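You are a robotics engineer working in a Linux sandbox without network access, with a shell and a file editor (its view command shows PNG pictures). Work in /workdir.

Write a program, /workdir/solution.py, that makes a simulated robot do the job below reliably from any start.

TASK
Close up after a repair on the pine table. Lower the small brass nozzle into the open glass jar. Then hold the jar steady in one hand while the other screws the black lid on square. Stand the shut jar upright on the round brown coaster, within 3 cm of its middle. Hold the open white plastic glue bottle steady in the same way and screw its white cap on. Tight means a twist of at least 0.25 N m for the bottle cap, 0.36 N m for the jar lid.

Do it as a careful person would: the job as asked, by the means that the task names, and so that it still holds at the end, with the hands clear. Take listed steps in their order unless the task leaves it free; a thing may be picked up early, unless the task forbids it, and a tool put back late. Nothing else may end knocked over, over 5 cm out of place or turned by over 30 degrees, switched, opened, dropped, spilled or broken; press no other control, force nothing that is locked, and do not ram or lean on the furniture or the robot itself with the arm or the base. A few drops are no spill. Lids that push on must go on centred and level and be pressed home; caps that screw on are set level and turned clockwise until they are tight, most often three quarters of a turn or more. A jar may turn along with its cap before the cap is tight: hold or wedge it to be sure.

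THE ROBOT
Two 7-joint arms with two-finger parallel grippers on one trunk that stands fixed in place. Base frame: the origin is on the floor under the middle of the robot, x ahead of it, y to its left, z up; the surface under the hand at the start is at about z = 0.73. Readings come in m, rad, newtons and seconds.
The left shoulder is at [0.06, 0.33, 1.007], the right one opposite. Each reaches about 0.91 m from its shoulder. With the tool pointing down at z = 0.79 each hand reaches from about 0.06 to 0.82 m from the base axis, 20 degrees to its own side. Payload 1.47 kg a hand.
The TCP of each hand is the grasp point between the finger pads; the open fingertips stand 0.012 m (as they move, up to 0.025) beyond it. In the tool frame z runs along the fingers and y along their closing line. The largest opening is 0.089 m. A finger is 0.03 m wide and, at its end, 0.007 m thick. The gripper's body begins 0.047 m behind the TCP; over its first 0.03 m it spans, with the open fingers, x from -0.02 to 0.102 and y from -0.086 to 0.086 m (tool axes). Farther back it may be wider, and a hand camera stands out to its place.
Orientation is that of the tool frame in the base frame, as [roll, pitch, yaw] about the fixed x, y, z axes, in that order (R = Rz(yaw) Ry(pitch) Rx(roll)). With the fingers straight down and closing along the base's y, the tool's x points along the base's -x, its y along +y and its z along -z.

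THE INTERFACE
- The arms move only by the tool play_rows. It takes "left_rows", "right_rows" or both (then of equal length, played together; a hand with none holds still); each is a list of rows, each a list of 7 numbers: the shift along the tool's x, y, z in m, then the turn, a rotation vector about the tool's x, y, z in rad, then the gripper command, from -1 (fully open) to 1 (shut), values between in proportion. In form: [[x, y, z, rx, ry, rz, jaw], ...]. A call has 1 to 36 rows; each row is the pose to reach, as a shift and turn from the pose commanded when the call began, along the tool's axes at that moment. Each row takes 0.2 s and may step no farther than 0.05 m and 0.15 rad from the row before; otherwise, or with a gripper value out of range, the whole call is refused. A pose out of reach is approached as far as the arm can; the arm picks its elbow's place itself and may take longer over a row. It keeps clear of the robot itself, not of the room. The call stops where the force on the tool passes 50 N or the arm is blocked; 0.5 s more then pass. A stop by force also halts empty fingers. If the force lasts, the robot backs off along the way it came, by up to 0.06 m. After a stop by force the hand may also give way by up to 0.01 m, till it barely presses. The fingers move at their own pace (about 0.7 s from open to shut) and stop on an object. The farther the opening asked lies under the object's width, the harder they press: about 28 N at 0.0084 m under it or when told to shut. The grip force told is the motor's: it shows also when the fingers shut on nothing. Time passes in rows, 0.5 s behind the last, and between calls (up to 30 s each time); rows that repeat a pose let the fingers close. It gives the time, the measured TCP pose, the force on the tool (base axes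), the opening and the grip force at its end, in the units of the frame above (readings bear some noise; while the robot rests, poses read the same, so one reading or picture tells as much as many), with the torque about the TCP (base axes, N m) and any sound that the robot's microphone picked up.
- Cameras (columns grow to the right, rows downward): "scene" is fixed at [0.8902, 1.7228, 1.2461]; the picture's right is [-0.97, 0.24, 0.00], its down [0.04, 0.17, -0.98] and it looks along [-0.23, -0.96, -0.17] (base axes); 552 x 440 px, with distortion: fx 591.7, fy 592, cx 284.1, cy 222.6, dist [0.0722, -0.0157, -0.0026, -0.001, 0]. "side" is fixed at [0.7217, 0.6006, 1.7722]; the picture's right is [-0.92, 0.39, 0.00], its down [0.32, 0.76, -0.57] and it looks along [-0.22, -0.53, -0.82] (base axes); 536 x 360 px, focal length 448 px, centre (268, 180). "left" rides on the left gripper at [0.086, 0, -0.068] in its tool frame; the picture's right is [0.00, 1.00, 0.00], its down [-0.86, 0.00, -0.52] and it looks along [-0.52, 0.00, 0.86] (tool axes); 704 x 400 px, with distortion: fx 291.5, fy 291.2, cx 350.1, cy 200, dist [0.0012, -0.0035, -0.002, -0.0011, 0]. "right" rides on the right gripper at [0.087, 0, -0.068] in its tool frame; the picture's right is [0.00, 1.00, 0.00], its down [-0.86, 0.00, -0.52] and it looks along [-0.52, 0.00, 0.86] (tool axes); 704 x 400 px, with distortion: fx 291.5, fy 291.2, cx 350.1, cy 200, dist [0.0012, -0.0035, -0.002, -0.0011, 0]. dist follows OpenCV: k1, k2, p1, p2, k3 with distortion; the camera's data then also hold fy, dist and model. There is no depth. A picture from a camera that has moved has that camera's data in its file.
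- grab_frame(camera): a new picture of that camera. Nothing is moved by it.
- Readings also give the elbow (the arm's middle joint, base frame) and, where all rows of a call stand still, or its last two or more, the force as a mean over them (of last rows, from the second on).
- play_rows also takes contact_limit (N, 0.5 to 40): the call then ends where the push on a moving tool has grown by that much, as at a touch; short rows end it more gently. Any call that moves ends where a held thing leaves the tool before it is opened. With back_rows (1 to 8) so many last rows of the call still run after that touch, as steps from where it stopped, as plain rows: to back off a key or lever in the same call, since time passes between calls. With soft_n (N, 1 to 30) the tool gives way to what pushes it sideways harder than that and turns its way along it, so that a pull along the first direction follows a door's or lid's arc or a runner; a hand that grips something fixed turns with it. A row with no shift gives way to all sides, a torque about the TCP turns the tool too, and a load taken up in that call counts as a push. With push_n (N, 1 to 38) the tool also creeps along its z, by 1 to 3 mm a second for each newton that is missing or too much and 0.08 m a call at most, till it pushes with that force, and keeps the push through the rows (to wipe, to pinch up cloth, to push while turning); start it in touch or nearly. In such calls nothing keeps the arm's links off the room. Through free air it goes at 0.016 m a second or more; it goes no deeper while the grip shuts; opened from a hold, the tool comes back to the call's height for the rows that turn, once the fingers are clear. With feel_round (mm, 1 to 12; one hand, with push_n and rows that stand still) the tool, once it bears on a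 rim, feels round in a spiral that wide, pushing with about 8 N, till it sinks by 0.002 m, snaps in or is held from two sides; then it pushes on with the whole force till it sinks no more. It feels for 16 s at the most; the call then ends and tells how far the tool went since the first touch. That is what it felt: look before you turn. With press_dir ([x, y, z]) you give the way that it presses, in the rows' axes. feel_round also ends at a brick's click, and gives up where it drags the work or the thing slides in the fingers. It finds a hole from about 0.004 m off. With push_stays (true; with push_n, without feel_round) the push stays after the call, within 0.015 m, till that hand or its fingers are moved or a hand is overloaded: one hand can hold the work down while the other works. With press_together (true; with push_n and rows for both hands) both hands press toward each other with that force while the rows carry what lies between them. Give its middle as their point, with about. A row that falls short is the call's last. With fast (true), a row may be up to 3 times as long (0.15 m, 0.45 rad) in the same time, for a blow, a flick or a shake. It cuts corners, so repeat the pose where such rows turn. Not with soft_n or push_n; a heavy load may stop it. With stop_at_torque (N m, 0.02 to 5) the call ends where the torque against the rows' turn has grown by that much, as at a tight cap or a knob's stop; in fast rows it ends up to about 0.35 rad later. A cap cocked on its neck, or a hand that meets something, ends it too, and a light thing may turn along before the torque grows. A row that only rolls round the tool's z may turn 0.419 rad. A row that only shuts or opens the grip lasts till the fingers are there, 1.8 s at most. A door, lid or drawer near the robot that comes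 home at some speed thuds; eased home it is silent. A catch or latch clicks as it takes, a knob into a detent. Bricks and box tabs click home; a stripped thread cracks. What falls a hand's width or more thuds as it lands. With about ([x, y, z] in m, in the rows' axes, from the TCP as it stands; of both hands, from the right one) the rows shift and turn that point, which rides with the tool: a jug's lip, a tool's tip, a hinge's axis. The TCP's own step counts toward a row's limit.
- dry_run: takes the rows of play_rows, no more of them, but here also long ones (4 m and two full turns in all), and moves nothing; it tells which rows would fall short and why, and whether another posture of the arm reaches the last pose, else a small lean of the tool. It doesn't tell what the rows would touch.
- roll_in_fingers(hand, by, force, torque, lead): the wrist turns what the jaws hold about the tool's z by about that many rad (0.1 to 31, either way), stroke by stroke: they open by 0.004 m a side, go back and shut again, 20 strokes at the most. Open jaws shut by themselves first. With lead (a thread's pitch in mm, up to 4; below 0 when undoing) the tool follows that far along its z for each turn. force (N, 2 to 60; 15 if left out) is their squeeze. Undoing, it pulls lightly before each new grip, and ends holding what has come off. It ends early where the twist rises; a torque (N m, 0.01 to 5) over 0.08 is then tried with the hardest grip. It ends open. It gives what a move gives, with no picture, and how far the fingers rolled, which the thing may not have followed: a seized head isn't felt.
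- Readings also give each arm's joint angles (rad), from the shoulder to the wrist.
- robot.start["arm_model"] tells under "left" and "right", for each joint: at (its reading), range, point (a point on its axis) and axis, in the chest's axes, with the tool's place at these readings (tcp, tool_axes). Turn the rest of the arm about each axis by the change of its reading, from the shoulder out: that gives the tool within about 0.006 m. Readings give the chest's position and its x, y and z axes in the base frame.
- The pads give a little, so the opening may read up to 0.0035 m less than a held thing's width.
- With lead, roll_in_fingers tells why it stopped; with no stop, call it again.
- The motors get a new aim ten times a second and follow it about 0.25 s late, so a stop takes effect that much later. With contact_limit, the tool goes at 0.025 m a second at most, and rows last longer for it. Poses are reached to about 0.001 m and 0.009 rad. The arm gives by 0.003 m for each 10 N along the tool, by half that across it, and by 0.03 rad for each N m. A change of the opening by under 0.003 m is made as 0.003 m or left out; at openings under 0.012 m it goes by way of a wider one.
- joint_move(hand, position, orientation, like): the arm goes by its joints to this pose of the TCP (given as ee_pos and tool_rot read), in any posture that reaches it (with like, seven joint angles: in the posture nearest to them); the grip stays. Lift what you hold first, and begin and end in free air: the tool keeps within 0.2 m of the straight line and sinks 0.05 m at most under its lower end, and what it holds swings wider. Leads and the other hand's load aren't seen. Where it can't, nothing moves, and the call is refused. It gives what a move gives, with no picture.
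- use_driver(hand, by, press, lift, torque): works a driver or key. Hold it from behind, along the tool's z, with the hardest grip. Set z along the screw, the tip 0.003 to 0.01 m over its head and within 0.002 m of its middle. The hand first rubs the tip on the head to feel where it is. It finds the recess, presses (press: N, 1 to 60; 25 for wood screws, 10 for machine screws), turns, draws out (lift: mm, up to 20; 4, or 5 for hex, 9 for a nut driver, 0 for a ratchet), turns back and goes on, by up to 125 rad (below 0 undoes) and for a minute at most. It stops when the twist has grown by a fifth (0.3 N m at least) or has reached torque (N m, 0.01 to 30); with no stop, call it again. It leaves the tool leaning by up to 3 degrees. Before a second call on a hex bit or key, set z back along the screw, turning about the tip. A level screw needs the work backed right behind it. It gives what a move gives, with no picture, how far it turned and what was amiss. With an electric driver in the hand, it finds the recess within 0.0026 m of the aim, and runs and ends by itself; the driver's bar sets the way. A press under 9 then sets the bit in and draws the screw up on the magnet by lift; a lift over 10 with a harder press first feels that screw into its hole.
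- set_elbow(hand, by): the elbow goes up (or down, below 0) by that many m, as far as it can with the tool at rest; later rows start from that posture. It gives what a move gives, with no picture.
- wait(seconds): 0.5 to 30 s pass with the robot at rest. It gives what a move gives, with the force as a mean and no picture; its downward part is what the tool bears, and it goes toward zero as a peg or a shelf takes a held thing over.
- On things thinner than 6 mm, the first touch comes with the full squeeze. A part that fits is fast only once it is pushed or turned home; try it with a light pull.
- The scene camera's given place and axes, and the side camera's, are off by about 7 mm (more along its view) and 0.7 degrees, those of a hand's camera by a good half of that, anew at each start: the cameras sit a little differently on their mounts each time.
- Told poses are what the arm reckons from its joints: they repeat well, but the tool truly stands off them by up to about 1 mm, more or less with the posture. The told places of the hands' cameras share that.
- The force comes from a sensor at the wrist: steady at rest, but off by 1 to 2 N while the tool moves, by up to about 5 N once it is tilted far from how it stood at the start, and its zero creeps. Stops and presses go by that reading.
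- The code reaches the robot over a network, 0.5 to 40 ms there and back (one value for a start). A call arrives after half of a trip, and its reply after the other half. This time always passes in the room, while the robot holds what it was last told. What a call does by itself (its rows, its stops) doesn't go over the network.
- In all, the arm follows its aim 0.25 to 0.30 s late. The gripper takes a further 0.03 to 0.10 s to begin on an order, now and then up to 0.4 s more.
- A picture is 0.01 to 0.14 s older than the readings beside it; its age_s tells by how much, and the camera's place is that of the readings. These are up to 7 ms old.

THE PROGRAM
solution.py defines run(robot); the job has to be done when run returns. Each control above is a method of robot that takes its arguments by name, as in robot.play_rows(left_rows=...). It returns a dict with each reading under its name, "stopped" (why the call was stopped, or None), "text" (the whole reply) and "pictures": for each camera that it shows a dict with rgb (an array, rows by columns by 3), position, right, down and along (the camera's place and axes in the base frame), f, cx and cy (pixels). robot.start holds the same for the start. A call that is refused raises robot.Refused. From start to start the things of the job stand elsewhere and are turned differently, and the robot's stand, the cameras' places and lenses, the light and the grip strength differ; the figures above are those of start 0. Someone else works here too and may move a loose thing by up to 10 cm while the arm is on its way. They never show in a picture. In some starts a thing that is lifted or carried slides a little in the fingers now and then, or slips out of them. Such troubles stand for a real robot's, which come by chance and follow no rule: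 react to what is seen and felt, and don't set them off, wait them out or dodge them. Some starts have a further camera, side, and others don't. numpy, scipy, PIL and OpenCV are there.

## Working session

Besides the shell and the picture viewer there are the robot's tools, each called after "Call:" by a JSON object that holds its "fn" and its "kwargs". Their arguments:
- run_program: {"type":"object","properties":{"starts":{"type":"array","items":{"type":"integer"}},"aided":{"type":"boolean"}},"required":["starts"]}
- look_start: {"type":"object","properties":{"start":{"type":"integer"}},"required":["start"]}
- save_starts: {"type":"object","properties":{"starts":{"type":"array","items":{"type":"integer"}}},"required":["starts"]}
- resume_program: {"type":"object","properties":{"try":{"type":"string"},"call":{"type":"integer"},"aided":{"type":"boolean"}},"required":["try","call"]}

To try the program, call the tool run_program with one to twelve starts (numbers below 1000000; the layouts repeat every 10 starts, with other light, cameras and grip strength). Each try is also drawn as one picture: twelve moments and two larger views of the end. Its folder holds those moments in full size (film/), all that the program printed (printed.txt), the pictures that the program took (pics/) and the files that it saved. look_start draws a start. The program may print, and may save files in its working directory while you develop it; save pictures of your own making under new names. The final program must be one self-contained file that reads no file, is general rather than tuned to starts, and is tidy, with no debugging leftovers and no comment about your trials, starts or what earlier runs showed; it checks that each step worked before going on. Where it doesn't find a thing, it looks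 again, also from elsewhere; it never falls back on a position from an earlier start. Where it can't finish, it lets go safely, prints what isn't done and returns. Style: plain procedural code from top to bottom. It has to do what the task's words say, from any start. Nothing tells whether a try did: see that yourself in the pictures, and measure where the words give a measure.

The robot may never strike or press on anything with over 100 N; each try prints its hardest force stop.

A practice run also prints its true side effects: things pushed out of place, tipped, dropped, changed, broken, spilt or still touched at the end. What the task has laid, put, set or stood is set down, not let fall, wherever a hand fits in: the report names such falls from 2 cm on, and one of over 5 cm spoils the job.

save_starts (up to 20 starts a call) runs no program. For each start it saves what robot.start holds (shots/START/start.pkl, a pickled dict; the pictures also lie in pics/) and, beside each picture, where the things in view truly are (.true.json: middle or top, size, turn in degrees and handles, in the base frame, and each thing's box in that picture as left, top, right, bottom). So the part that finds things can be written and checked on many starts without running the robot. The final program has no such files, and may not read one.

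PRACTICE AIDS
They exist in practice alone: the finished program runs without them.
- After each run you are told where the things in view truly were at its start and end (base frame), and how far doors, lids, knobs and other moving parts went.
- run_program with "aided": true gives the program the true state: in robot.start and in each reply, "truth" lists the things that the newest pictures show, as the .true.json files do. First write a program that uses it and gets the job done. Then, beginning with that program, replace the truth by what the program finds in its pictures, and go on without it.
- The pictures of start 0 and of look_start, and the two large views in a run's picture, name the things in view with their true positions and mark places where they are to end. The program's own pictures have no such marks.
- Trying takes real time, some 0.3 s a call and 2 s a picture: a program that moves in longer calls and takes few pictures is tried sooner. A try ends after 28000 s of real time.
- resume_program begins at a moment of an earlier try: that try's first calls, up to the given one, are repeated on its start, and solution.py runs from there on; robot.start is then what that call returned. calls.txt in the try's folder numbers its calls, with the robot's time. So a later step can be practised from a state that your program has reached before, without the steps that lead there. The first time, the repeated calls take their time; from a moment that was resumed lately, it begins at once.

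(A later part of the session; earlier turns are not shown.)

```bash
cd /workdir; python3 -c "
import pickle, json, glob, numpy as np
for i in range(20):
    s=pickle.load(open(f'shots/{i}/start.pkl','rb'))
    T={}
    for f in glob.glob(f'shots/{i}/pics/*.true.json'):
        d=json.load(open(f))
        if isinstance(d,dict): d=d.get('things',d)
        for t in d:
            T[t['name']]=t
    print(i, s['left_ee_pos'], s['right_ee_pos'], list(s['pictures']))
    for n,t in sorted(T.items()):
        print('   ',{k:v for k,v in t.items() if 'box' not in k})
" | head -150
```

```text
0 [0.3828, 0.2608, 1.0628] [0.3785, -0.1005, 1.0681] ['scene', 'right', 'left', 'side']
    {'name': 'bottle cap', 'centre': [0.39, 0.359, 0.738], 'size': [0.037, 0.037, 0.016], 'yaw': -90.0, 'tilt': 0, 'foot_top_z': [0.73, 0.746]}
    {'name': 'coaster', 'centre': [0.877, -0.316, 0.734], 'size': [0.1, 0.1, 0.008], 'yaw': 12.0, 'tilt': 0, 'foot_top_z': [0.73, 0.738]}
    {'name': 'jar lid', 'centre': [0.39, 0.159, 0.737], 'size': [0.056, 0.056, 0.015], 'yaw': -90.0, 'tilt': 0, 'foot_top_z': [0.73, 0.745]}
    {'name': 'jar of fittings', 'centre': [0.447, 0.036, 0.779], 'size': [0.066, 0.066, 0.098], 'yaw': 4.0, 'tilt': 0, 'foot_top_z': [0.73, 0.828]}
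    {'name': 'spray nozzle', 'centre': [0.31, -0.048, 0.751], 'size': [0.021, 0.024, 0.042], 'yaw': -103.0, 'tilt': 0, 'foot_top_z': [0.73, 0.772]}
    {'name': 'wood glue bottle', 'centre': [0.653, 0.221, 0.799], 'size': [0.052, 0.052, 0.138], 'yaw': -136.0, 'tilt': 0, 'foot_top_z': [0.73, 0.868]}
1 [0.3639, 0.1448, 1.1287] [0.4303, -0.17, 1.0546] ['scene', 'right', 'left', 'side']
    {'name': 'coaster', 'centre': [0.684, -0.351, 0.734], 'size': [0.1, 0.1, 0.008], 'yaw': -49.0, 'tilt': 0, 'foot_top_z': [0.73, 0.738]}
    {'name': 'jar lid', 'centre': [0.34, 0.109, 0.737], 'size': [0.056, 0.056, 0.015], 'yaw': -90.0, 'tilt': 0, 'foot_top_z': [0.73, 0.745]}
    {'name': 'jar of fittings', 'centre': [0.402, -0.032, 0.779], 'size': [0.066, 0.066, 0.098], 'yaw': -110.0, 'tilt': 0, 'foot_top_z': [0.73, 0.828]}
    {'name': 'laptop', 'centre': [0.655, -0.037, 0.738], 'size': [0.366, 0.256, 0.016], 'yaw': -89.0, 'tilt': 0, 'foot_top_z': [0.73, 0.746]}
    {'name': 'laptop comma key', 'centre': [0.647, -0.045, 0.747], 'handles': [[0.647, -0.045, 0.748]], 'moves': 'slides', 'axis': [0.0, 0.0, -1.0], 'now': -0.0, 'shut_open': [0.0, 0.002]}
    {'name': 'laptop enter key', 'centre': [0.667, -0.109, 0.747], 'handles': [[0.667, -0.109, 0.748]], 'moves': 'slides', 'axis': [0.0, 0.0, -1.0], 'now': -0.0, 'shut_open': [0.0, 0.002]}
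    {'name': 'laptop k key', 'centre': [0.666, -0.04, 0.747], 'handles': [[0.666, -0.04, 0.748]], 'moves': 'slides', 'axis': [0.0, 0.0, -1.0], 'now': -0.0, 'shut_open': [0.0, 0.002]}
    {'name': 'laptop l key', 'centre': [0.666, -0.059, 0.747], 'handles': [[0.666, -0.059, 0.748]], 'moves': 'slides', 'axis': [0.0, 0.0, -1.0], 'now': -0.0, 'shut_open': [0.0, 0.002]}
    {'name': 'laptop m key', 'centre': [0.647, -0.026, 0.747], 'handles': [[0.647, -0.026, 0.748]], 'moves': 'slides', 'axis': [0.0, 0.0, -1.0], 'now': -0.0, 'shut_open': [0.0, 0.002]}
    {'name': 'laptop n key', 'centre': [0.646, -0.007, 0.747], 'handles': [[0.646, -0.007, 0.748]], 'moves': 'slides', 'axis': [0.0, 0.0, -1.0], 'now': -0.0, 'shut_open': [0.0, 0.002]}
    {'name': 'laptop semicolon key', 'centre': [0.667, -0.078, 0.747], 'handles': [[0.667, -0.078, 0.748]], 'moves': 'slides', 'axis': [0.0, 0.0, -1.0], 'now': -0.0, 'shut_open': [0.0, 0.002]}
    {'name': 'laptop slash key', 'centre': [0.648, -0.083, 0.747], 'handles': [[0.648, -0.083, 0.748]], 'moves': 'slides', 'axis': [0.0, 0.0, -1.0], 'now': -0.0, 'shut_open': [0.0, 0.002]}
    {'name': 'laptop space bar', 'centre': [0.627, 0.002, 0.747], 'handles': [[0.627, 0.002, 0.748]], 'moves': 'slides', 'axis': [0.0, 0.0, -1.0], 'now': -0.0, 'shut_open': [0.0, 0.002]}
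    {'name': 'laptop stop key', 'centre': [0.647, -0.064, 0.747], 'handles': [[0.647, -0.064, 0.748]], 'moves': 'slides', 'axis': [0.0, 0.0, -1.0], 'now': -0.0, 'shut_open': [0.0, 0.002]}
    {'name': 'spray nozzle', 'centre': [0.336, -0.254, 0.751], 'size': [0.021, 0.024, 0.042], 'yaw': 76.0, 'tilt': 0, 'foot_top_z': [0.73, 0.772]}
    {'name': 'wood glue bottle', 'centre': [0.592, 0.23, 0.799], 'size': [0.052, 0.052, 0.138], 'yaw': 42.0, 'tilt': 0, 'foot_top_z': [0.73, 0.868]}
2 [0.4383, 0.1493, 1.0456] [0.4004, -0.2321, 1.066] ['scene', 'right', 'left', 'side']
    {'name': 'bottle cap', 'centre': [0.34, 0.265, 0.738], 'size': [0.037, 0.037, 0.016], 'yaw': -90.0, 'tilt': 0, 'foot_top_z': [0.73, 0.746]}
    {'name': 'coaster', 'centre': [0.774, -0.378, 0.734], 'size': [0.1, 0.1, 0.008], 'yaw': -144.0, 'tilt': 0, 'foot_top_z': [0.73, 0.738]}
    {'name': 'jar lid', 'centre': [0.34, 0.065, 0.737], 'size': [0.056, 0.056, 0.015], 'yaw': -90.0, 'tilt': 0, 'foot_top_z': [0.73, 0.745]}
    {'name': 'jar of fittings', 'centre': [0.35, -0.053, 0.779], 'size': [0.066, 0.066, 0.098], 'yaw': 160.0, 'tilt': 0, 'foot_top_z': [0.73, 0.828]}
    {'name': 'laptop a key', 'centre': [0.664, 0.093, 0.747], 'handles': [[0.664, 0.093, 0.748]], 'moves': 'slides', 'axis': [0.0, 0.0, -1.0], 'now': -0.0, 'shut_open': [0.0, 0.002]}
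    {'name': 'laptop b key', 'centre': [0.646, 0.012, 0.747], 'handles': [[0.646, 0.012, 0.748]], 'moves': 'slides', 'axis': [0.0, 0.0, -1.0], 'now': -0.0, 'shut_open': [0.0, 0.002]}
    {'name': 'laptop c key', 'centre': [0.645, 0.05, 0.747], 'handles': [[0.645, 0.05, 0.748]], 'moves': 'slides', 'axis': [0.0, 0.0, -1.0], 'now': -0.0, 'shut_open': [0.0, 0.002]}
    {'name': 'laptop d key', 'centre': [0.664, 0.055, 0.747], 'handles': [[0.664, 0.055, 0.748]], 'moves': 'slides', 'axis': [0.0, 0.0, -1.0], 'now': -0.0, 'shut_open': [0.0, 0.002]}
    {'name': 'laptop q key', 'centre': [0.683, 0.098, 0.747], 'handles': [[0.683, 0.098, 0.748]], 'moves': 'slides', 'axis': [0.0, 0.0, -1.0], 'now': -0.0, 'shut_open': [0.0, 0.002]}
    {'name': 'laptop s key', 'centre': [0.664, 0.074, 0.747], 'handles': [[0.664, 0.074, 0.748]], 'moves': 'slides', 'axis': [0.0, 0.0, -1.0], 'now': -0.0, 'shut_open': [0.0, 0.002]}
    {'name': 'laptop space bar', 'centre': [0.627, 0.002, 0.747], 'handles': [[0.627, 0.002, 0.748]], 'moves': 'slides', 'axis': [0.0, 0.0, -1.0], 'now': -0.0, 'shut_open': [0.0, 0.002]}
    {'name': 'laptop v key', 'centre': [0.646, 0.031, 0.747], 'handles': [[0.646, 0.031, 0.748]], 'moves': 'slides', 'axis': [0.0, 0.0, -1.0], 'now': -0.0, 'shut_open': [0.0, 0.002]}
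    {'name': 'laptop x key', 'centre': [0.645, 0.069, 0.747], 'handles': [[0.645, 0.069, 0.748]], 'moves': 'slides', 'axis': [0.0, 0.0, -1.0], 'now': -0.0, 'shut_open': [0.0, 0.002]}
    {'name': 'laptop z key', 'centre': [0.645, 0.088, 0.747], 'handles': [[0.645, 0.088, 0.748]], 'moves': 'slides', 'axis': [0.0, 0.0, -1.0], 'now': -0.0, 'shut_open': [0.0, 0.002]}
    {'name': 'spray nozzle', 'centre': [0.522, -0.328, 0.751], 'size': [0.021, 0.024, 0.042], 'yaw': 75.0, 'tilt': 0, 'foot_top_z': [0.73, 0.772]}
    {'name': 'wood glue bottle', 'centre': [0.414, 0.219, 0.799], 'size': [0.052, 0.052, 0.138], 'yaw': -18.0, 'tilt': 0, 'foot_top_z': [0.73, 0.868]}
3 [0.3889, 0.0467, 1.0725] [0.3311, -0.2093, 1.1418] ['scene', 'right', 'left', 'side']
    {'name': 'bottle cap', 'centre': [0.212, 0.15, 0.738], 'size': [0.037, 0.037, 0.016], 'yaw': -90.0, 'tilt': 0, 'foot_top_z': [0.73, 0.746]}
    {'name': 'coaster', 'centre': [0.642, -0.435, 0.734], 'size': [0.1, 0.1, 0.008], 'yaw': -42.0, 'tilt': 0, 'foot_top_z': [0.73, 0.738]}
    {'name': 'jar lid', 'centre': [0.212, -0.05, 0.737], 'size': [0.056, 0.056, 0.015], 'yaw': -90.0, 'tilt': 0, 'foot_top_z': [0.73, 0.745]}
    {'name': 'jar of fittings', 'centre': [0.375, -0.143, 0.779], 'size': [0.066, 0.066, 0.098], 'yaw': -176.0, 'tilt': 0, 'foot_top_z': [0.73, 0.828]}
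    {'name': 'laptop a key', 'centre': [0.614, 0.043, 0.747], 'handles': [[0.614, 0.043, 0.748]], 'moves': 'slides', 'axis': [0.0, 0.0, -1.0], 'now': -0.0, 'shut_open': [0.0, 0.002]}
    {'name': 'laptop b key', 'centre': [0.596, -0.038, 0.747], 'handles': [[0.596, -0.038, 0.748]], 'moves': 'slides', 'axis': [0.0, 0.0, -1.0], 'now': -0.0, 'shut_open': [0.0, 0.002]}
    {'name': 'laptop c key', 'centre': [0.595, 0.0, 0.747], 'handles': [[0.595, 0.0, 0.748]], 'moves': 'slides', 'axis': [0.0, 0.0, -1.0], 'now': -0.0, 'shut_open': [0.0, 0.002]}
    {'name': 'laptop d key', 'centre': [0.614, 0.005, 0.747], 'handles': [[0.614, 0.005, 0.748]], 'moves': 'slides', 'axis': [0.0, 0.0, -1.0], 'now': -0.0, 'shut_open': [0.0, 0.002]}
    {'name': 'laptop n key', 'centre': [0.596, -0.057, 0.747], 'handles': [[0.596, -0.057, 0.748]], 'moves': 'slides', 'axis': [0.0, 0.0, -1.0], 'now': -0.0, 'shut_open': [0.0, 0.002]}
    {'name': 'laptop s key', 'centre': [0.614, 0.024, 0.747], 'handles': [[0.614, 0.024, 0.748]], 'moves': 'slides', 'axis': [0.0, 0.0, -1.0], 'now': -0.0, 'shut_open': [0.0, 0.002]}
    {'name': 'laptop space bar', 'centre': [0.577, -0.048, 0.747], 'handles': [[0.577, -0.048, 0.748]], 'moves': 'slides', 'axis': [0.0, 0.0, -1.0], 'now': -0.0, 'shut_open': [0.0, 0.002]}
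    {'name': 'laptop v key', 'centre': [0.596, -0.019, 0.747], 'handles': [[0.596, -0.019, 0.748]], 'moves': 'slides', 'axis': [0.0, 0.0, -1.0], 'now': -0.0, 'shut_open': [0.0, 0.002]}
    {'name': 'laptop x key', 'centre': [0.595, 0.019, 0.747], 'handles': [[0.595, 0.019, 0.748]], 'moves': 'slides', 'axis': [0.0, 0.0, -1.0], 'now': -0.0, 'shut_open': [0.0, 0.002]}
    {'name': 'laptop z key', 'centre': [0.595, 0.038, 0.747], 'handles': [[0.595, 0.038, 0.748]], 'moves': 'slides', 'axis': [0.0, 0.0, -1.0], 'now': -0.0, 'shut_open': [0.0, 0.002]}
    {'name': 'spray nozzle', 'centre': [0.479, -0.368, 0.751], 'size': [0.021, 0.024, 0.042], 'yaw': -122.0, 'tilt': 0, 'foot_top_z': [0.73, 0.772]}
    {'name': 'wood glue bottle', 'centre': [0.345, 0.22, 0.799], 'size': [0.052, 0.052, 0.138], 'yaw': 33.0, 'tilt': 0, 'foot_top_z': [0.73, 0.868]}
4 [0.3875, 0.057, 1.0882] [0.3812, -0.2633, 1.1344] ['scene', 'right', 'left', 'side']
    {'name': 'bottle cap', 'centre': [0.305, 0.2, 0.738], 'size': [0.037, 0.037, 0.016], 'yaw': -90.0, 'tilt': 0, 'foot_top_z': [0.73, 0.746]}
    {'name': 'coaster', 'centre': [0.82, -0.385, 0.734], 'size': [0.1, 0.1, 0.008], 'yaw': 165.0, 'tilt': 0, 'foot_top_z': [0.73, 0.738]}
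    {'name': 'jar lid', 'centre': [0.305, 0.0, 0.737], 'size': [0.056, 0.056, 0.015], 'yaw': -90.0, 'tilt': 0, 'foot_top_z': [0.73, 0.745]}
    {'name': 'jar of fittings', 'centre': [0.439, -0.212, 0.779], 'size': [0.066, 0.066, 0.098], 'yaw': 108.0, 'tilt': 0, 'foot_top_z': [0.73, 0.828]}
    {'name': 'laptop b key', 'centre': [0.646, 0.012, 0.747], 'handles': [[0.646, 0.012, 0.748]], 'moves': 'slides', 'axis': [0.0, 0.0, -1.0], 'now': -0.0, 'shut_open': [0.0, 0.002]}
    {'name': 'laptop c key', 'centre': [0.645, 0.05, 0.747], 'handles': [[0.645, 0.05, 0.748]], 'moves': 'slides', 'axis': [0.0, 0.0, -1.0], 'now': -0.0, 'shut_open': [0.0, 0.002]}
    {'name': 'laptop d key', 'centre': [0.664, 0.055, 0.747], 'handles': [[0.664, 0.055, 0.748]], 'moves': 'slides', 'axis': [0.0, 0.0, -1.0], 'now': -0.0, 'shut_open': [0.0, 0.002]}
    {'name': 'laptop m key', 'centre': [0.647, -0.026, 0.747], 'handles': [[0.647, -0.026, 0.748]], 'moves': 'slides', 'axis': [0.0, 0.0, -1.0], 'now': -0.0, 'shut_open': [0.0, 0.002]}
    {'name': 'laptop n key', 'centre': [0.646, -0.007, 0.747], 'handles': [[0.646, -0.007, 0.748]], 'moves': 'slides', 'axis': [0.0, 0.0, -1.0], 'now': -0.0, 'shut_open': [0.0, 0.002]}
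    {'name': 'laptop s key', 'centre': [0.664, 0.074, 0.747], 'handles': [[0.664, 0.074, 0.748]], 'moves': 'slides', 'axis': [0.0, 0.0, -1.0], 'now': -0.0, 'shut_open': [0.0, 0.002]}
    {'name': 'laptop space bar', 'centre': [0.627, 0.002, 0.747], 'handles': [[0.627, 0.002, 0.748]], 'moves': 'slides', 'axis': [0.0, 0.0, -1.0], 'now': -0.0, 'shut_open': [0.0, 0.002]}
    {'name': 'laptop v key', 'centre': [0.646, 0.031, 0.747], 'handles': [[0.646, 0.031, 0.748]], 'moves': 'slides', 'axis': [0.0, 0.0, -1.0], 'now': -0.0, 'shut_open': [0.0, 0.002]}
    {'name': 'laptop x key', 'centre': [0.645, 0.069, 0.747], 'handles': [[0.645, 0.069, 0.748]], 'moves': 'slides', 'axis': [0.0, 0.0, -1.0], 'now': -0.0, 'shut_open': [0.0, 0.002]}
    {'name': 'laptop z key', 'centre': [0.645, 0.088, 0.747], 'handles': [[0.645, 0.088, 0.748]], 'moves': 'slides', 'axis': [0.0, 0.0, -1.0], 'now': -0.0, 'shut_open': [0.0, 0.002]}
    {'name': 'spray nozzle', 'centre': [0.265, -0.21, 0.751], 'size': [0.021, 0.024, 0.042], 'yaw': 150.0, 'tilt': 0, 'foot_top_z': [0.73, 0.772]}
    {'name': 'wood glue bottle', 'centre': [0.268, 0.131, 0.799], 'size': [0.052, 0.052, 0.138], 'yaw': -12.0, 'tilt': 0, 'foot_top_z': [0.73, 0.868]}
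5 [0.4193, 0.1966, 1.0788] [0.3682, -0.1335, 1.0856] ['scene', 'right', 'left', 'side']
    {'name': 'bottle cap', 'centre': [0.29, 0.349, 0.738], 'size': [0.037, 0.037, 0.016], 'yaw': -90.0, 'tilt': 0, 'foot_top_z': [0.73, 0.746]}
    {'name': 'coaster', 'centre': [0.691, -0.341, 0.734], 'size': [0.1, 0.1, 0.008], 'yaw': 9.0, 'tilt': 0, 'foot_top_z': [0.73, 0.738]}
    {'name': 'jar lid', 'centre': [0.29, 0.149, 0.737], 'size': [0.056, 0.056, 0.015], 'yaw': -90.0, 'tilt': 0, 'foot_top_z': [0.73, 0.745]}
    {'name': 'jar of fittings', 'centre': [0.373, -0.065, 0.779], 'size': [0.066, 0.066, 0.098], 'yaw': 120.0, 'tilt': 0, 'foot_top_z': [0.73, 0.828]}
    {'name': 'laptop a key', 'centre': [0.614, 0.093, 0.747], 'handles': [[0.614, 0.093, 0.748]], 'moves': 'slides', 'axis': [0.0, 0.0, -1.0], 'now': -0.0, 'shut_open': [0.0, 0.002]}
    {'name': 'laptop c key', 'centre': [0.595, 0.05, 0.747], 'handles': [[0.595, 0.05, 0.748]], 'moves': 'slides', 'axis': [0.0, 0.0, -1.0], 'now': -0.0, 'shut_open': [0.0, 0.002]}
    {'name': 'laptop d key', 'centre': [0.614, 0.055, 0.747], 'handles': [[0.614, 0.055, 0.748]], 'moves': 'slides', 'axis': [0.0, 0.0, -1.0], 'now': -0.0, 'shut_open': [0.0, 0.002]}
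    {'name': 'laptop q key', 'centre': [0.633, 0.099, 0.747], 'handles': [[0.633, 0.099, 0.748]], 'moves': 'slides', 'axis': [0.0, 0.0, -1.0], 'now': -0.0, 'shut_open': [0.0, 0.002]}
    {'name': 'laptop s key', 'centre': [0.614, 0.074, 0.747], 'handles': [[0.614, 0.074, 0.748]], 'moves': 'slides', 'axis': [0.0, 0.0, -1.0], 'now': -0.0, 'shut_open': [0.0, 0.002]}
    {'name': 'laptop slash key', 'centre': [0.598, -0.083, 0.747], 'handles': [[0.598, -0.083, 0.748]], 'moves': 'slides', 'axis': [0.0, 0.0, -1.0], 'now': -0.0, 'shut_open': [0.0, 0.002]}
    {'name': 'laptop v key', 'centre': [0.596, 0.031, 0.747], 'handles': [[0.596, 0.031, 0.748]], 'moves': 'slides', 'axis': [0.0, 0.0, -1.0], 'now': -0.0, 'shut_open': [0.0, 0.002]}
    {'name': 'laptop w key', 'centre': [0.633, 0.08, 0.747], 'handles': [[0.633, 0.08, 0.748]], 'moves': 'slides', 'axis': [0.0, 0.0, -1.0], 'now': -0.0, 'shut_open': [0.0, 0.002]}
    {'name': 'laptop x key', 'centre': [0.595, 0.069, 0.747], 'handles': [[0.595, 0.069, 0.748]], 'moves': 'slides', 'axis': [0.0, 0.0, -1.0], 'now': -0.0, 'shut_open': [0.0, 0.002]}
    {'name': 'laptop z key', 'centre': [0.595, 0.088, 0.747], 'handles': [[0.595, 0.088, 0.748]], 'moves': 'slides', 'axis': [0.0, 0.0, -1.0], 'now': -0.0, 'shut_open': [0.0, 0.002]}
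    {'name': 'spray nozzle', 'centre': [0.381, -0.231, 0.751], 'size': [0.021, 0.024, 0.042], 'yaw': -125.0, 'tilt': 0, 'foot_top_z': [0.73, 0.772]}
    {'name': 'wood glue bottle', 'centre': [0.395, 0.233, 0.799], 'size': [0.052, 0.052, 0.138], 'yaw': 119.0, 'tilt': 0, 'foot_top_z': [0.73, 0.868]}
6 [0.4331, 0.1637, 1.0396] [0.369, -0.1308, 1.1192] ['scene', 'right', 'left', 'side']
    {'name': 'bottle cap', 'centre': [0.34, 0.353, 0.738], 'size': [0.037, 0.037, 0.016], 'yaw': -90.0, 'tilt': 0, 'foot_top_z': [0.73, 0.746]}
    {'name': 'coaster', 'centre': [0.753, -0.354, 0.734], 'size': [0.1, 0.1, 0.008], 'yaw': 88.0, 'tilt': 0, 'foot_top_z': [0.73, 0.738]}
    {'name': 'jar lid', 'centre': [0.34, 0.153, 0.737], 'size': [0.056, 0.056, 0.015], 'yaw': -90.0, 'tilt': 0, 'foot_top_z': [0.73, 0.745]}
    {'name': 'jar of fittings', 'centre': [0.436, -0.122, 0.779], 'size': [0.066, 0.066, 0.098], 'yaw': -67.0, 'tilt': 0, 'foot_top_z': [0.73, 0.828]}
    {'name': 'laptop a key', 'centre': [0.664, 0.093, 0.747], 'handles': [[0.664, 0.093, 0.748]], 'moves': 'slides', 'axis': [0.0, 0.0, -1.0], 'now': -0.0, 'shut_open': [0.0, 0.002]}
    {'name': 'laptop b key', 'centre': [0.646, 0.012, 0.747], 'handles': [[0.646, 0.012, 0.748]], 'moves': 'slides', 'axis': [0.0, 0.0, -1.0], 'now': -0.0, 'shut_open': [0.0, 0.002]}
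    {'name': 'laptop c key', 'centre': [0.645, 0.05, 0.747], 'handles': [[0.645, 0.05, 0.748]], 'moves': 'slides', 'axis': [0.0, 0.0, -1.0], 'now': -0.0, 'shut_open': [0.0, 0.002]}
    {'name': 'laptop d key', 'centre': [0.664, 0.055, 0.747], 'handles': [[0.664, 0.055, 0.748]], 'moves': 'slides', 'axis': [0.0, 0.0, -1.0], 'now': -0.0, 'shut_open': [0.0, 0.002]}
    {'name': 'laptop q key', 'centre': [0.683, 0.099, 0.747], 'handles': [[0.683, 0.099, 0.748]], 'moves': 'slides', 'axis': [0.0, 0.0, -1.0], 'now': -0.0, 'shut_open': [0.0, 0.002]}
    {'name': 'laptop s key', 'centre': [0.664, 0.074, 0.747], 'handles': [[0.664, 0.074, 0.748]], 'moves': 'slides', 'axis': [0.0, 0.0, -1.0], 'now': -0.0, 'shut_open': [0.0, 0.002]}
    {'name': 'laptop space bar', 'centre': [0.627, 0.003, 0.747], 'handles': [[0.627, 0.003, 0.748]], 'moves': 'slides', 'axis': [0.0, 0.0, -1.0], 'now': -0.0, 'shut_open': [0.0, 0.002]}
    {'name': 'laptop v key', 'centre': [0.646, 0.031, 0.747], 'handles': [[0.646, 0.031, 0.748]], 'moves': 'slides', 'axis': [0.0, 0.0, -1.0], 'now': -0.0, 'shut_open': [0.0, 0.002]}
    {'name': 'laptop x key', 'centre': [0.645, 0.069, 0.747], 'handles': [[0.645, 0.069, 0.748]], 'moves': 'slides', 'axis': [0.0, 0.0, -1.0], 'now': -0.0, 'shut_open': [0.0, 0.002]}
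    {'name': 'laptop z key', 'centre': [0.645, 0.088, 0.747], 'handles': [[0.645, 0.088, 0.748]], 'moves': 'slides', 'axis': [0.0, 0.0, -1.0], 'now': -0.0, 'shut_open': [0.0, 0.002]}
    {'name': 'spray nozzle', 'centre': [0.328, 0.042, 0.751], 'size': [0.021, 0.024, 0.042], 'yaw': 119.0, 'tilt': 0, 'foot_top_z': [0.73, 0.772]}
    {'name': 'wood glue bottle', 'centre': [0.415, 0.183, 0.799], 'size': [0.052, 0.052, 0.138], 'yaw': -25.0, 'tilt': 0, 'foot_top_z': [0.73, 0.868]}
7 [0.3828, 0.0835, 1.1354] [0.408, -0.2181, 1.0702] ['scene', 'right', 'left', 'side']
    {'name': 'bottle cap', 'centre': [0.39, 0.28, 0.738], 'size': [0.037, 0.037, 0.016], 'yaw': -90.0, 'tilt': 0, 'foot_top_z': [0.73, 0.746]}
    {'name': 'coaster', 'centre': [0.875, -0.418, 0.734], 'size': [0.1, 0.1, 0.008], 'yaw': -87.0, 'tilt': 0, 'foot_top_z': [0.73, 0.738]}
    {'name': 'jar lid', 'centre': [0.39, 0.08, 0.737], 'size': [0.056, 0.056, 0.015], 'yaw': -90.0, 'tilt': 0, 'foot_top_z': [0.73, 0.745]}
    {'name': 'jar of fittings', 'centre': [0.419, -0.228, 0.779], 'size': [0.066, 0.066, 0.098], 'yaw': -17.0, 'tilt': 0, 'foot_top_z': [0.73, 0.828]}
    {'name': 'spray nozzle', 'centre': [0.364, -0.121, 0.751], 'size': [0.021, 0.024, 0.042], 'yaw': -97.0, 'tilt': 0, 'foot_top_z': [0.73, 0.772]}
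    {'name': 'wood glue bottle', 'centre': [0.483, 0.278, 0.799], 'size': [0.052, 0.052, 0.138], 'yaw': -30.0, 'tilt': 0, 'foot_top_z': [0.73, 0.868]}
8 [0.3776, 0.1034, 1.0722] [0.4017, -0.2299, 1.0875] ['scene', 'right', 'left', 'side']
    {'name': 'bottle cap', 'centre': [0.311, 0.2, 0.738], 'size': [0.037, 0.037, 0.016], 'yaw': -90.0, 'tilt': 0, 'foot_top_z': [0.73, 0.746]}
    {'name': 'coaster', 'centre': [0.824, -0.292, 0.734], 'size': [0.1, 0.1, 0.008], 'yaw': -83.0, 'tilt': 0, 'foot_top_z': [0.73, 0.738]}
    {'name': 'jar lid', 'centre': [0.311, 0.0, 0.737], 'size': [0.056, 0.056, 0.015], 'yaw': -90.0, 'tilt': 0, 'foot_top_z': [0.73, 0.745]}
    {'name': 'jar of fittings', 'centre': [0.462, -0.211, 0.779], 'size': [0.066, 0.066, 0.098], 'yaw': -42.0, 'tilt': 0, 'foot_top_z': [0.73, 0.828]}
    {'name': 'laptop a key', 'centre': [0.664, 0.093, 0.747], 'handles': [[0.664, 0.093, 0.748]], 'moves': 'slides', 'axis': [0.0, 0.0, -1.0], 'now': -0.0, 'shut_open': [0.0, 0.002]}
    {'name': 'laptop b key', 'centre': [0.646, 0.012, 0.747], 'handles': [[0.646, 0.012, 0.748]], 'moves': 'slides', 'axis': [0.0, 0.0, -1.0], 'now': -0.0, 'shut_open': [0.0, 0.002]}
    {'name': 'laptop c key', 'centre': [0.645, 0.05, 0.747], 'handles': [[0.645, 0.05, 0.748]], 'moves': 'slides', 'axis': [0.0, 0.0, -1.0], 'now': -0.0, 'shut_open': [0.0, 0.002]}
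    {'name': 'laptop d key', 'centre': [0.664, 0.055, 0.747], 'handles': [[0.664, 0.055, 0.748]], 'moves': 'slides', 'axis': [0.0, 0.0, -1.0], 'now': -0.0, 'shut_open': [0.0, 0.002]}
    {'name': 'laptop n key', 'centre': [0.646, -0.007, 0.747], 'handles': [[0.646, -0.007, 0.748]], 'moves': 'slides', 'axis': [0.0, 0.0, -1.0], 'now': -0.0, 'shut_open': [0.0, 0.002]}
    {'name': 'laptop s key', 'centre': [0.664, 0.074, 0.747], 'handles': [[0.664, 0.074, 0.748]], 'moves': 'slides', 'axis': [0.0, 0.0, -1.0], 'now': -0.0, 'shut_open': [0.0, 0.002]}
    {'name': 'laptop space bar', 'centre': [0.627, 0.002, 0.747], 'handles': [[0.627, 0.002, 0.748]], 'moves': 'slides', 'axis': [0.0, 0.0, -1.0], 'now': -0.0, 'shut_open': [0.0, 0.002]}
    {'name': 'laptop v key', 'centre': [0.646, 0.031, 0.747], 'handles': [[0.646, 0.031, 0.748]], 'moves': 'slides', 'axis': [0.0, 0.0, -1.0], 'now': -0.0, 'shut_open': [0.0, 0.002]}
    {'name': 'laptop x key', 'centre': [0.645, 0.069, 0.747], 'handles': [[0.645, 0.069, 0.748]], 'moves': 'slides', 'axis': [0.0, 0.0, -1.0], 'now': -0.0, 'shut_open': [0.0, 0.002]}
    {'name': 'laptop z key', 'centre': [0.645, 0.088, 0.747], 'handles': [[0.645, 0.088, 0.748]], 'moves': 'slides', 'axis': [0.0, 0.0, -1.0], 'now': -0.0, 'shut_open': [0.0, 0.002]}
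    {'name': 'spray nozzle', 'centre': [0.423, -0.016, 0.751], 'size': [0.021, 0.024, 0.042], 'yaw': 171.0, 'tilt': 0, 'foot_top_z': [0.73, 0.772]}
    {'name': 'wood glue bottle', 'centre': [0.271, 0.102, 0.799], 'size': [0.052, 0.052, 0.138], 'yaw': -138.0, 'tilt': 0, 'foot_top_z': [0.73, 0.868]}
9 [0.3899, 0.0381, 1.0538] [0.4185, -0.3247, 1.0454] ['scene', 'right', 'left', 'side']
    {'name': 'bottle cap', 'centre': [0.39, 0.089, 0.738], 'size': [0.037, 0.037, 0.016], 'yaw': -90.0, 'tilt': 0, 'foot_top_z': [0.73, 0.746]}
    {'name': 'coaster', 'centre': [0.873, -0.451, 0.734], 'size': [0.1, 0.1, 0.008], 'yaw': 136.0, 'tilt': 0, 'foot_top_z': [0.73, 0.738]}
    {'name': 'jar lid', 'centre': [0.39, -0.111, 0.737], 'size': [0.056, 0.056, 0.015], 'yaw': -90.0, 'tilt': 0, 'foot_top_z': [0.73, 0.745]}
    {'name': 'jar of fittings', 'centre': [0.333, -0.272, 0.779], 'size': [0.066, 0.066, 0.098], 'yaw': -16.0, 'tilt': 0, 'foot_top_z': [0.73, 0.828]}
    {'name': 'laptop a key', 'centre': [0.714, 0.043, 0.747], 'handles': [[0.714, 0.043, 0.748]], 'moves': 'slides', 'axis': [0.0, 0.0, -1.0], 'now': -0.0, 'shut_open': [0.0, 0.002]}
    {'name': 'laptop b key', 'centre': [0.696, -0.038, 0.747], 'handles': [[0.696, -0.038, 0.748]], 'moves': 'slides', 'axis': [0.0, 0.0, -1.0], 'now': -0.0, 'shut_open': [0.0, 0.002]}
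    {'name': 'laptop c key', 'centre': [0.695, 0.0, 0.747], 'handles': [[0.695, 0.0, 0.748]], 'moves': 'slides', 'axis': [0.0, 0.0, -1.0], 'now': -0.0, 'shut_open': [0.0, 0.002]}
    {'name': 'laptop d key', 'centre': [0.714, 0.005, 0.747], 'handles': [[0.714, 0.005, 0.748]], 'moves': 'slides', 'axis': [0.0, 0.0, -1.0], 'now': -0.0, 'shut_open': [0.0, 0.002]}
    {'name': 'laptop n key', 'centre': [0.696, -0.057, 0.747], 'handles': [[0.696, -0.057, 0.748]], 'moves': 'slides', 'axis': [0.0, 0.0, -1.0], 'now': -0.0, 'shut_open': [0.0, 0.002]}
    {'name': 'laptop s key', 'centre': [0.714, 0.024, 0.747], 'handles': [[0.714, 0.024, 0.748]], 'moves': 'slides', 'axis': [0.0, 0.0, -1.0], 'now': -0.0, 'shut_open': [0.0, 0.002]}
    {'name': 'laptop space bar', 'centre': [0.677, -0.047, 0.747], 'handles': [[0.677, -0.047, 0.748]], 'moves': 'slides', 'axis': [0.0, 0.0, -1.0], 'now': -0.0, 'shut_open': [0.0, 0.002]}
    {'name': 'laptop v key', 'centre': [0.696, -0.019, 0.747], 'handles': [[0.696, -0.019, 0.748]], 'moves': 'slides', 'axis': [0.0, 0.0, -1.0], 'now': -0.0, 'shut_open': [0.0, 0.002]}
    {'name': 'laptop x key', 'centre': [0.695, 0.019, 0.747], 'handles': [[0.695, 0.019, 0.748]], 'moves': 'slides', 'axis': [0.0, 0.0, -1.0], 'now': -0.0, 'shut_open': [0.0, 0.002]}
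    {'name': 'laptop z key', 'centre': [0.695, 0.038, 0.747], 'handles': [[0.695, 0.038, 0.748]], 'moves': 'slides', 'axis': [0.0, 0.0, -1.0], 'now': -0.0, 'shut_open': [0.0, 0.002]}
    {'name': 'spray nozzle', 'centre': [0.61, -0.467, 0.751], 'size': [0.021, 0.024, 0.042], 'yaw': 71.0, 'tilt': 0, 'foot_top_z': [0.73, 0.772]}
    {'name': 'wood glue bottle', 'centre': [0.51, 0.232, 0.799], 'size': [0.052, 0.052, 0.138], 'yaw': -128.0, 'tilt': 0, 'foot_top_z': [0.73, 0.868]}Traceback (most recent call last):
  File "<string>", line 13, in <module>
    print('   ',{k:v for k,v in t.items() if 'box' not in k})
    ~~~~~^^^^^^^^^^^^^^^^^^^^^^^^^^^^^^^^^^^^^^^^^^^^^^^^^^^^
BrokenPipeError: [Errno 32] Broken pipe
```

```bash
mkdir -p /workdir/dev; cd /workdir; cat > dev/common.py <<'E'
import pickle, json, glob, numpy as np, cv2
NAMES={'spray nozzle':'nozzle','jar of fittings':'jar','coaster':'coaster','wood glue bottle':'bottle','bottle cap':'cap','jar lid':'lid','laptop':'laptop'}
def load(i):
    return pickle.load(open(f'/workdir/shots/{i}/start.pkl','rb'))
def truth(i):
    T={}
    for f in glob.glob(f'/workdir/shots/{i}/pics/*.true.json'):
        for t in json.load(open(f))['things']:
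            if 'key' in t['name'] or 'bar' in t['name']: continue
            T[NAMES.get(t['name'],t['name'])]=t
    return T
E
python3 -c "
import sys; sys.path.insert(0,'dev')
from common import *
for i in range(20):
    s=load(i);T=truth(i)
    print(i,'side' in s['pictures'], ' '.join(f'{n}:({T[n][\"centre\"][0]:.3f},{T[n][\"centre\"][1]:.3f})' for n in sorted(T)))
for cam,sc in (('side',1.0),('scene',0.9),('left',0.8),('right',0.8)):
    ims=[]
    for i in range(10):
        s=load(i)
        if cam not in s['pictures']: continue
        im=s['pictures'][cam]['rgb'][:,:,::-1].copy()
        cv2.putText(im,str(i),(5,25),0,0.9,(0,255,255),2)
        ims.append(cv2.resize(im,(536,360) if cam in('side',) else (500,400) if cam=='scene' else (563,320),interpolation=cv2.INTER_AREA))
    while len(ims)%3: ims.append(np.zeros_like(ims[0]))
    cv2.imwrite(f'dev/sheet_{cam}.png',np.vstack([np.hstack(ims[k:k+3]) for k in range(0,len(ims),3)]))
"
```

```text
0 True bottle:(0.653,0.221) cap:(0.390,0.359) coaster:(0.877,-0.316) jar:(0.447,0.036) lid:(0.390,0.159) nozzle:(0.310,-0.048)
1 True bottle:(0.592,0.230) coaster:(0.684,-0.351) jar:(0.402,-0.032) laptop:(0.655,-0.037) lid:(0.340,0.109) nozzle:(0.336,-0.254)
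2 True bottle:(0.414,0.219) cap:(0.340,0.265) coaster:(0.774,-0.378) jar:(0.350,-0.053) lid:(0.340,0.065) nozzle:(0.522,-0.328)
3 True bottle:(0.345,0.220) cap:(0.212,0.150) coaster:(0.642,-0.435) jar:(0.375,-0.143) lid:(0.212,-0.050) nozzle:(0.479,-0.368)
4 True bottle:(0.268,0.131) cap:(0.305,0.200) coaster:(0.820,-0.385) jar:(0.439,-0.212) lid:(0.305,0.000) nozzle:(0.265,-0.210)
5 True bottle:(0.395,0.233) cap:(0.290,0.349) coaster:(0.691,-0.341) jar:(0.373,-0.065) lid:(0.290,0.149) nozzle:(0.381,-0.231)
6 True bottle:(0.415,0.183) cap:(0.340,0.353) coaster:(0.753,-0.354) jar:(0.436,-0.122) lid:(0.340,0.153) nozzle:(0.328,0.042)
7 True bottle:(0.483,0.278) cap:(0.390,0.280) coaster:(0.875,-0.418) jar:(0.419,-0.228) lid:(0.390,0.080) nozzle:(0.364,-0.121)
8 True bottle:(0.271,0.102) cap:(0.311,0.200) coaster:(0.824,-0.292) jar:(0.462,-0.211) lid:(0.311,0.000) nozzle:(0.423,-0.016)
9 True bottle:(0.510,0.232) cap:(0.390,0.089) coaster:(0.873,-0.451) jar:(0.333,-0.272) lid:(0.390,-0.111) nozzle:(0.610,-0.467)
10 True bottle:(0.653,0.221) cap:(0.390,0.359) coaster:(0.877,-0.316) jar:(0.447,0.036) lid:(0.390,0.159) nozzle:(0.310,-0.048)
11 True bottle:(0.592,0.230) cap:(0.340,0.309) coaster:(0.684,-0.351) jar:(0.402,-0.032) lid:(0.340,0.109) nozzle:(0.336,-0.254)
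12 True bottle:(0.414,0.219) cap:(0.340,0.265) coaster:(0.774,-0.378) jar:(0.350,-0.053) lid:(0.340,0.065) nozzle:(0.522,-0.328)
13 True bottle:(0.345,0.220) cap:(0.212,0.150) coaster:(0.642,-0.435) jar:(0.375,-0.143) lid:(0.212,-0.050) nozzle:(0.479,-0.368)
14 True bottle:(0.268,0.131) cap:(0.305,0.200) coaster:(0.820,-0.385) jar:(0.439,-0.212) lid:(0.305,0.000) nozzle:(0.265,-0.210)
15 True bottle:(0.395,0.233) coaster:(0.691,-0.341) jar:(0.373,-0.065) laptop:(0.605,-0.037) lid:(0.290,0.149) nozzle:(0.381,-0.231)
16 True bottle:(0.415,0.183) cap:(0.340,0.353) coaster:(0.753,-0.354) jar:(0.436,-0.122) lid:(0.340,0.153) nozzle:(0.328,0.042)
17 True bottle:(0.483,0.278) cap:(0.390,0.280) coaster:(0.875,-0.418) jar:(0.419,-0.228) lid:(0.390,0.080) nozzle:(0.364,-0.121)
18 True bottle:(0.271,0.102) coaster:(0.824,-0.292) jar:(0.462,-0.211) nozzle:(0.423,-0.016)
19 True bottle:(0.510,0.232) cap:(0.390,0.089) coaster:(0.873,-0.451) jar:(0.333,-0.272) lid:(0.390,-0.111) nozzle:(0.610,-0.467)
```

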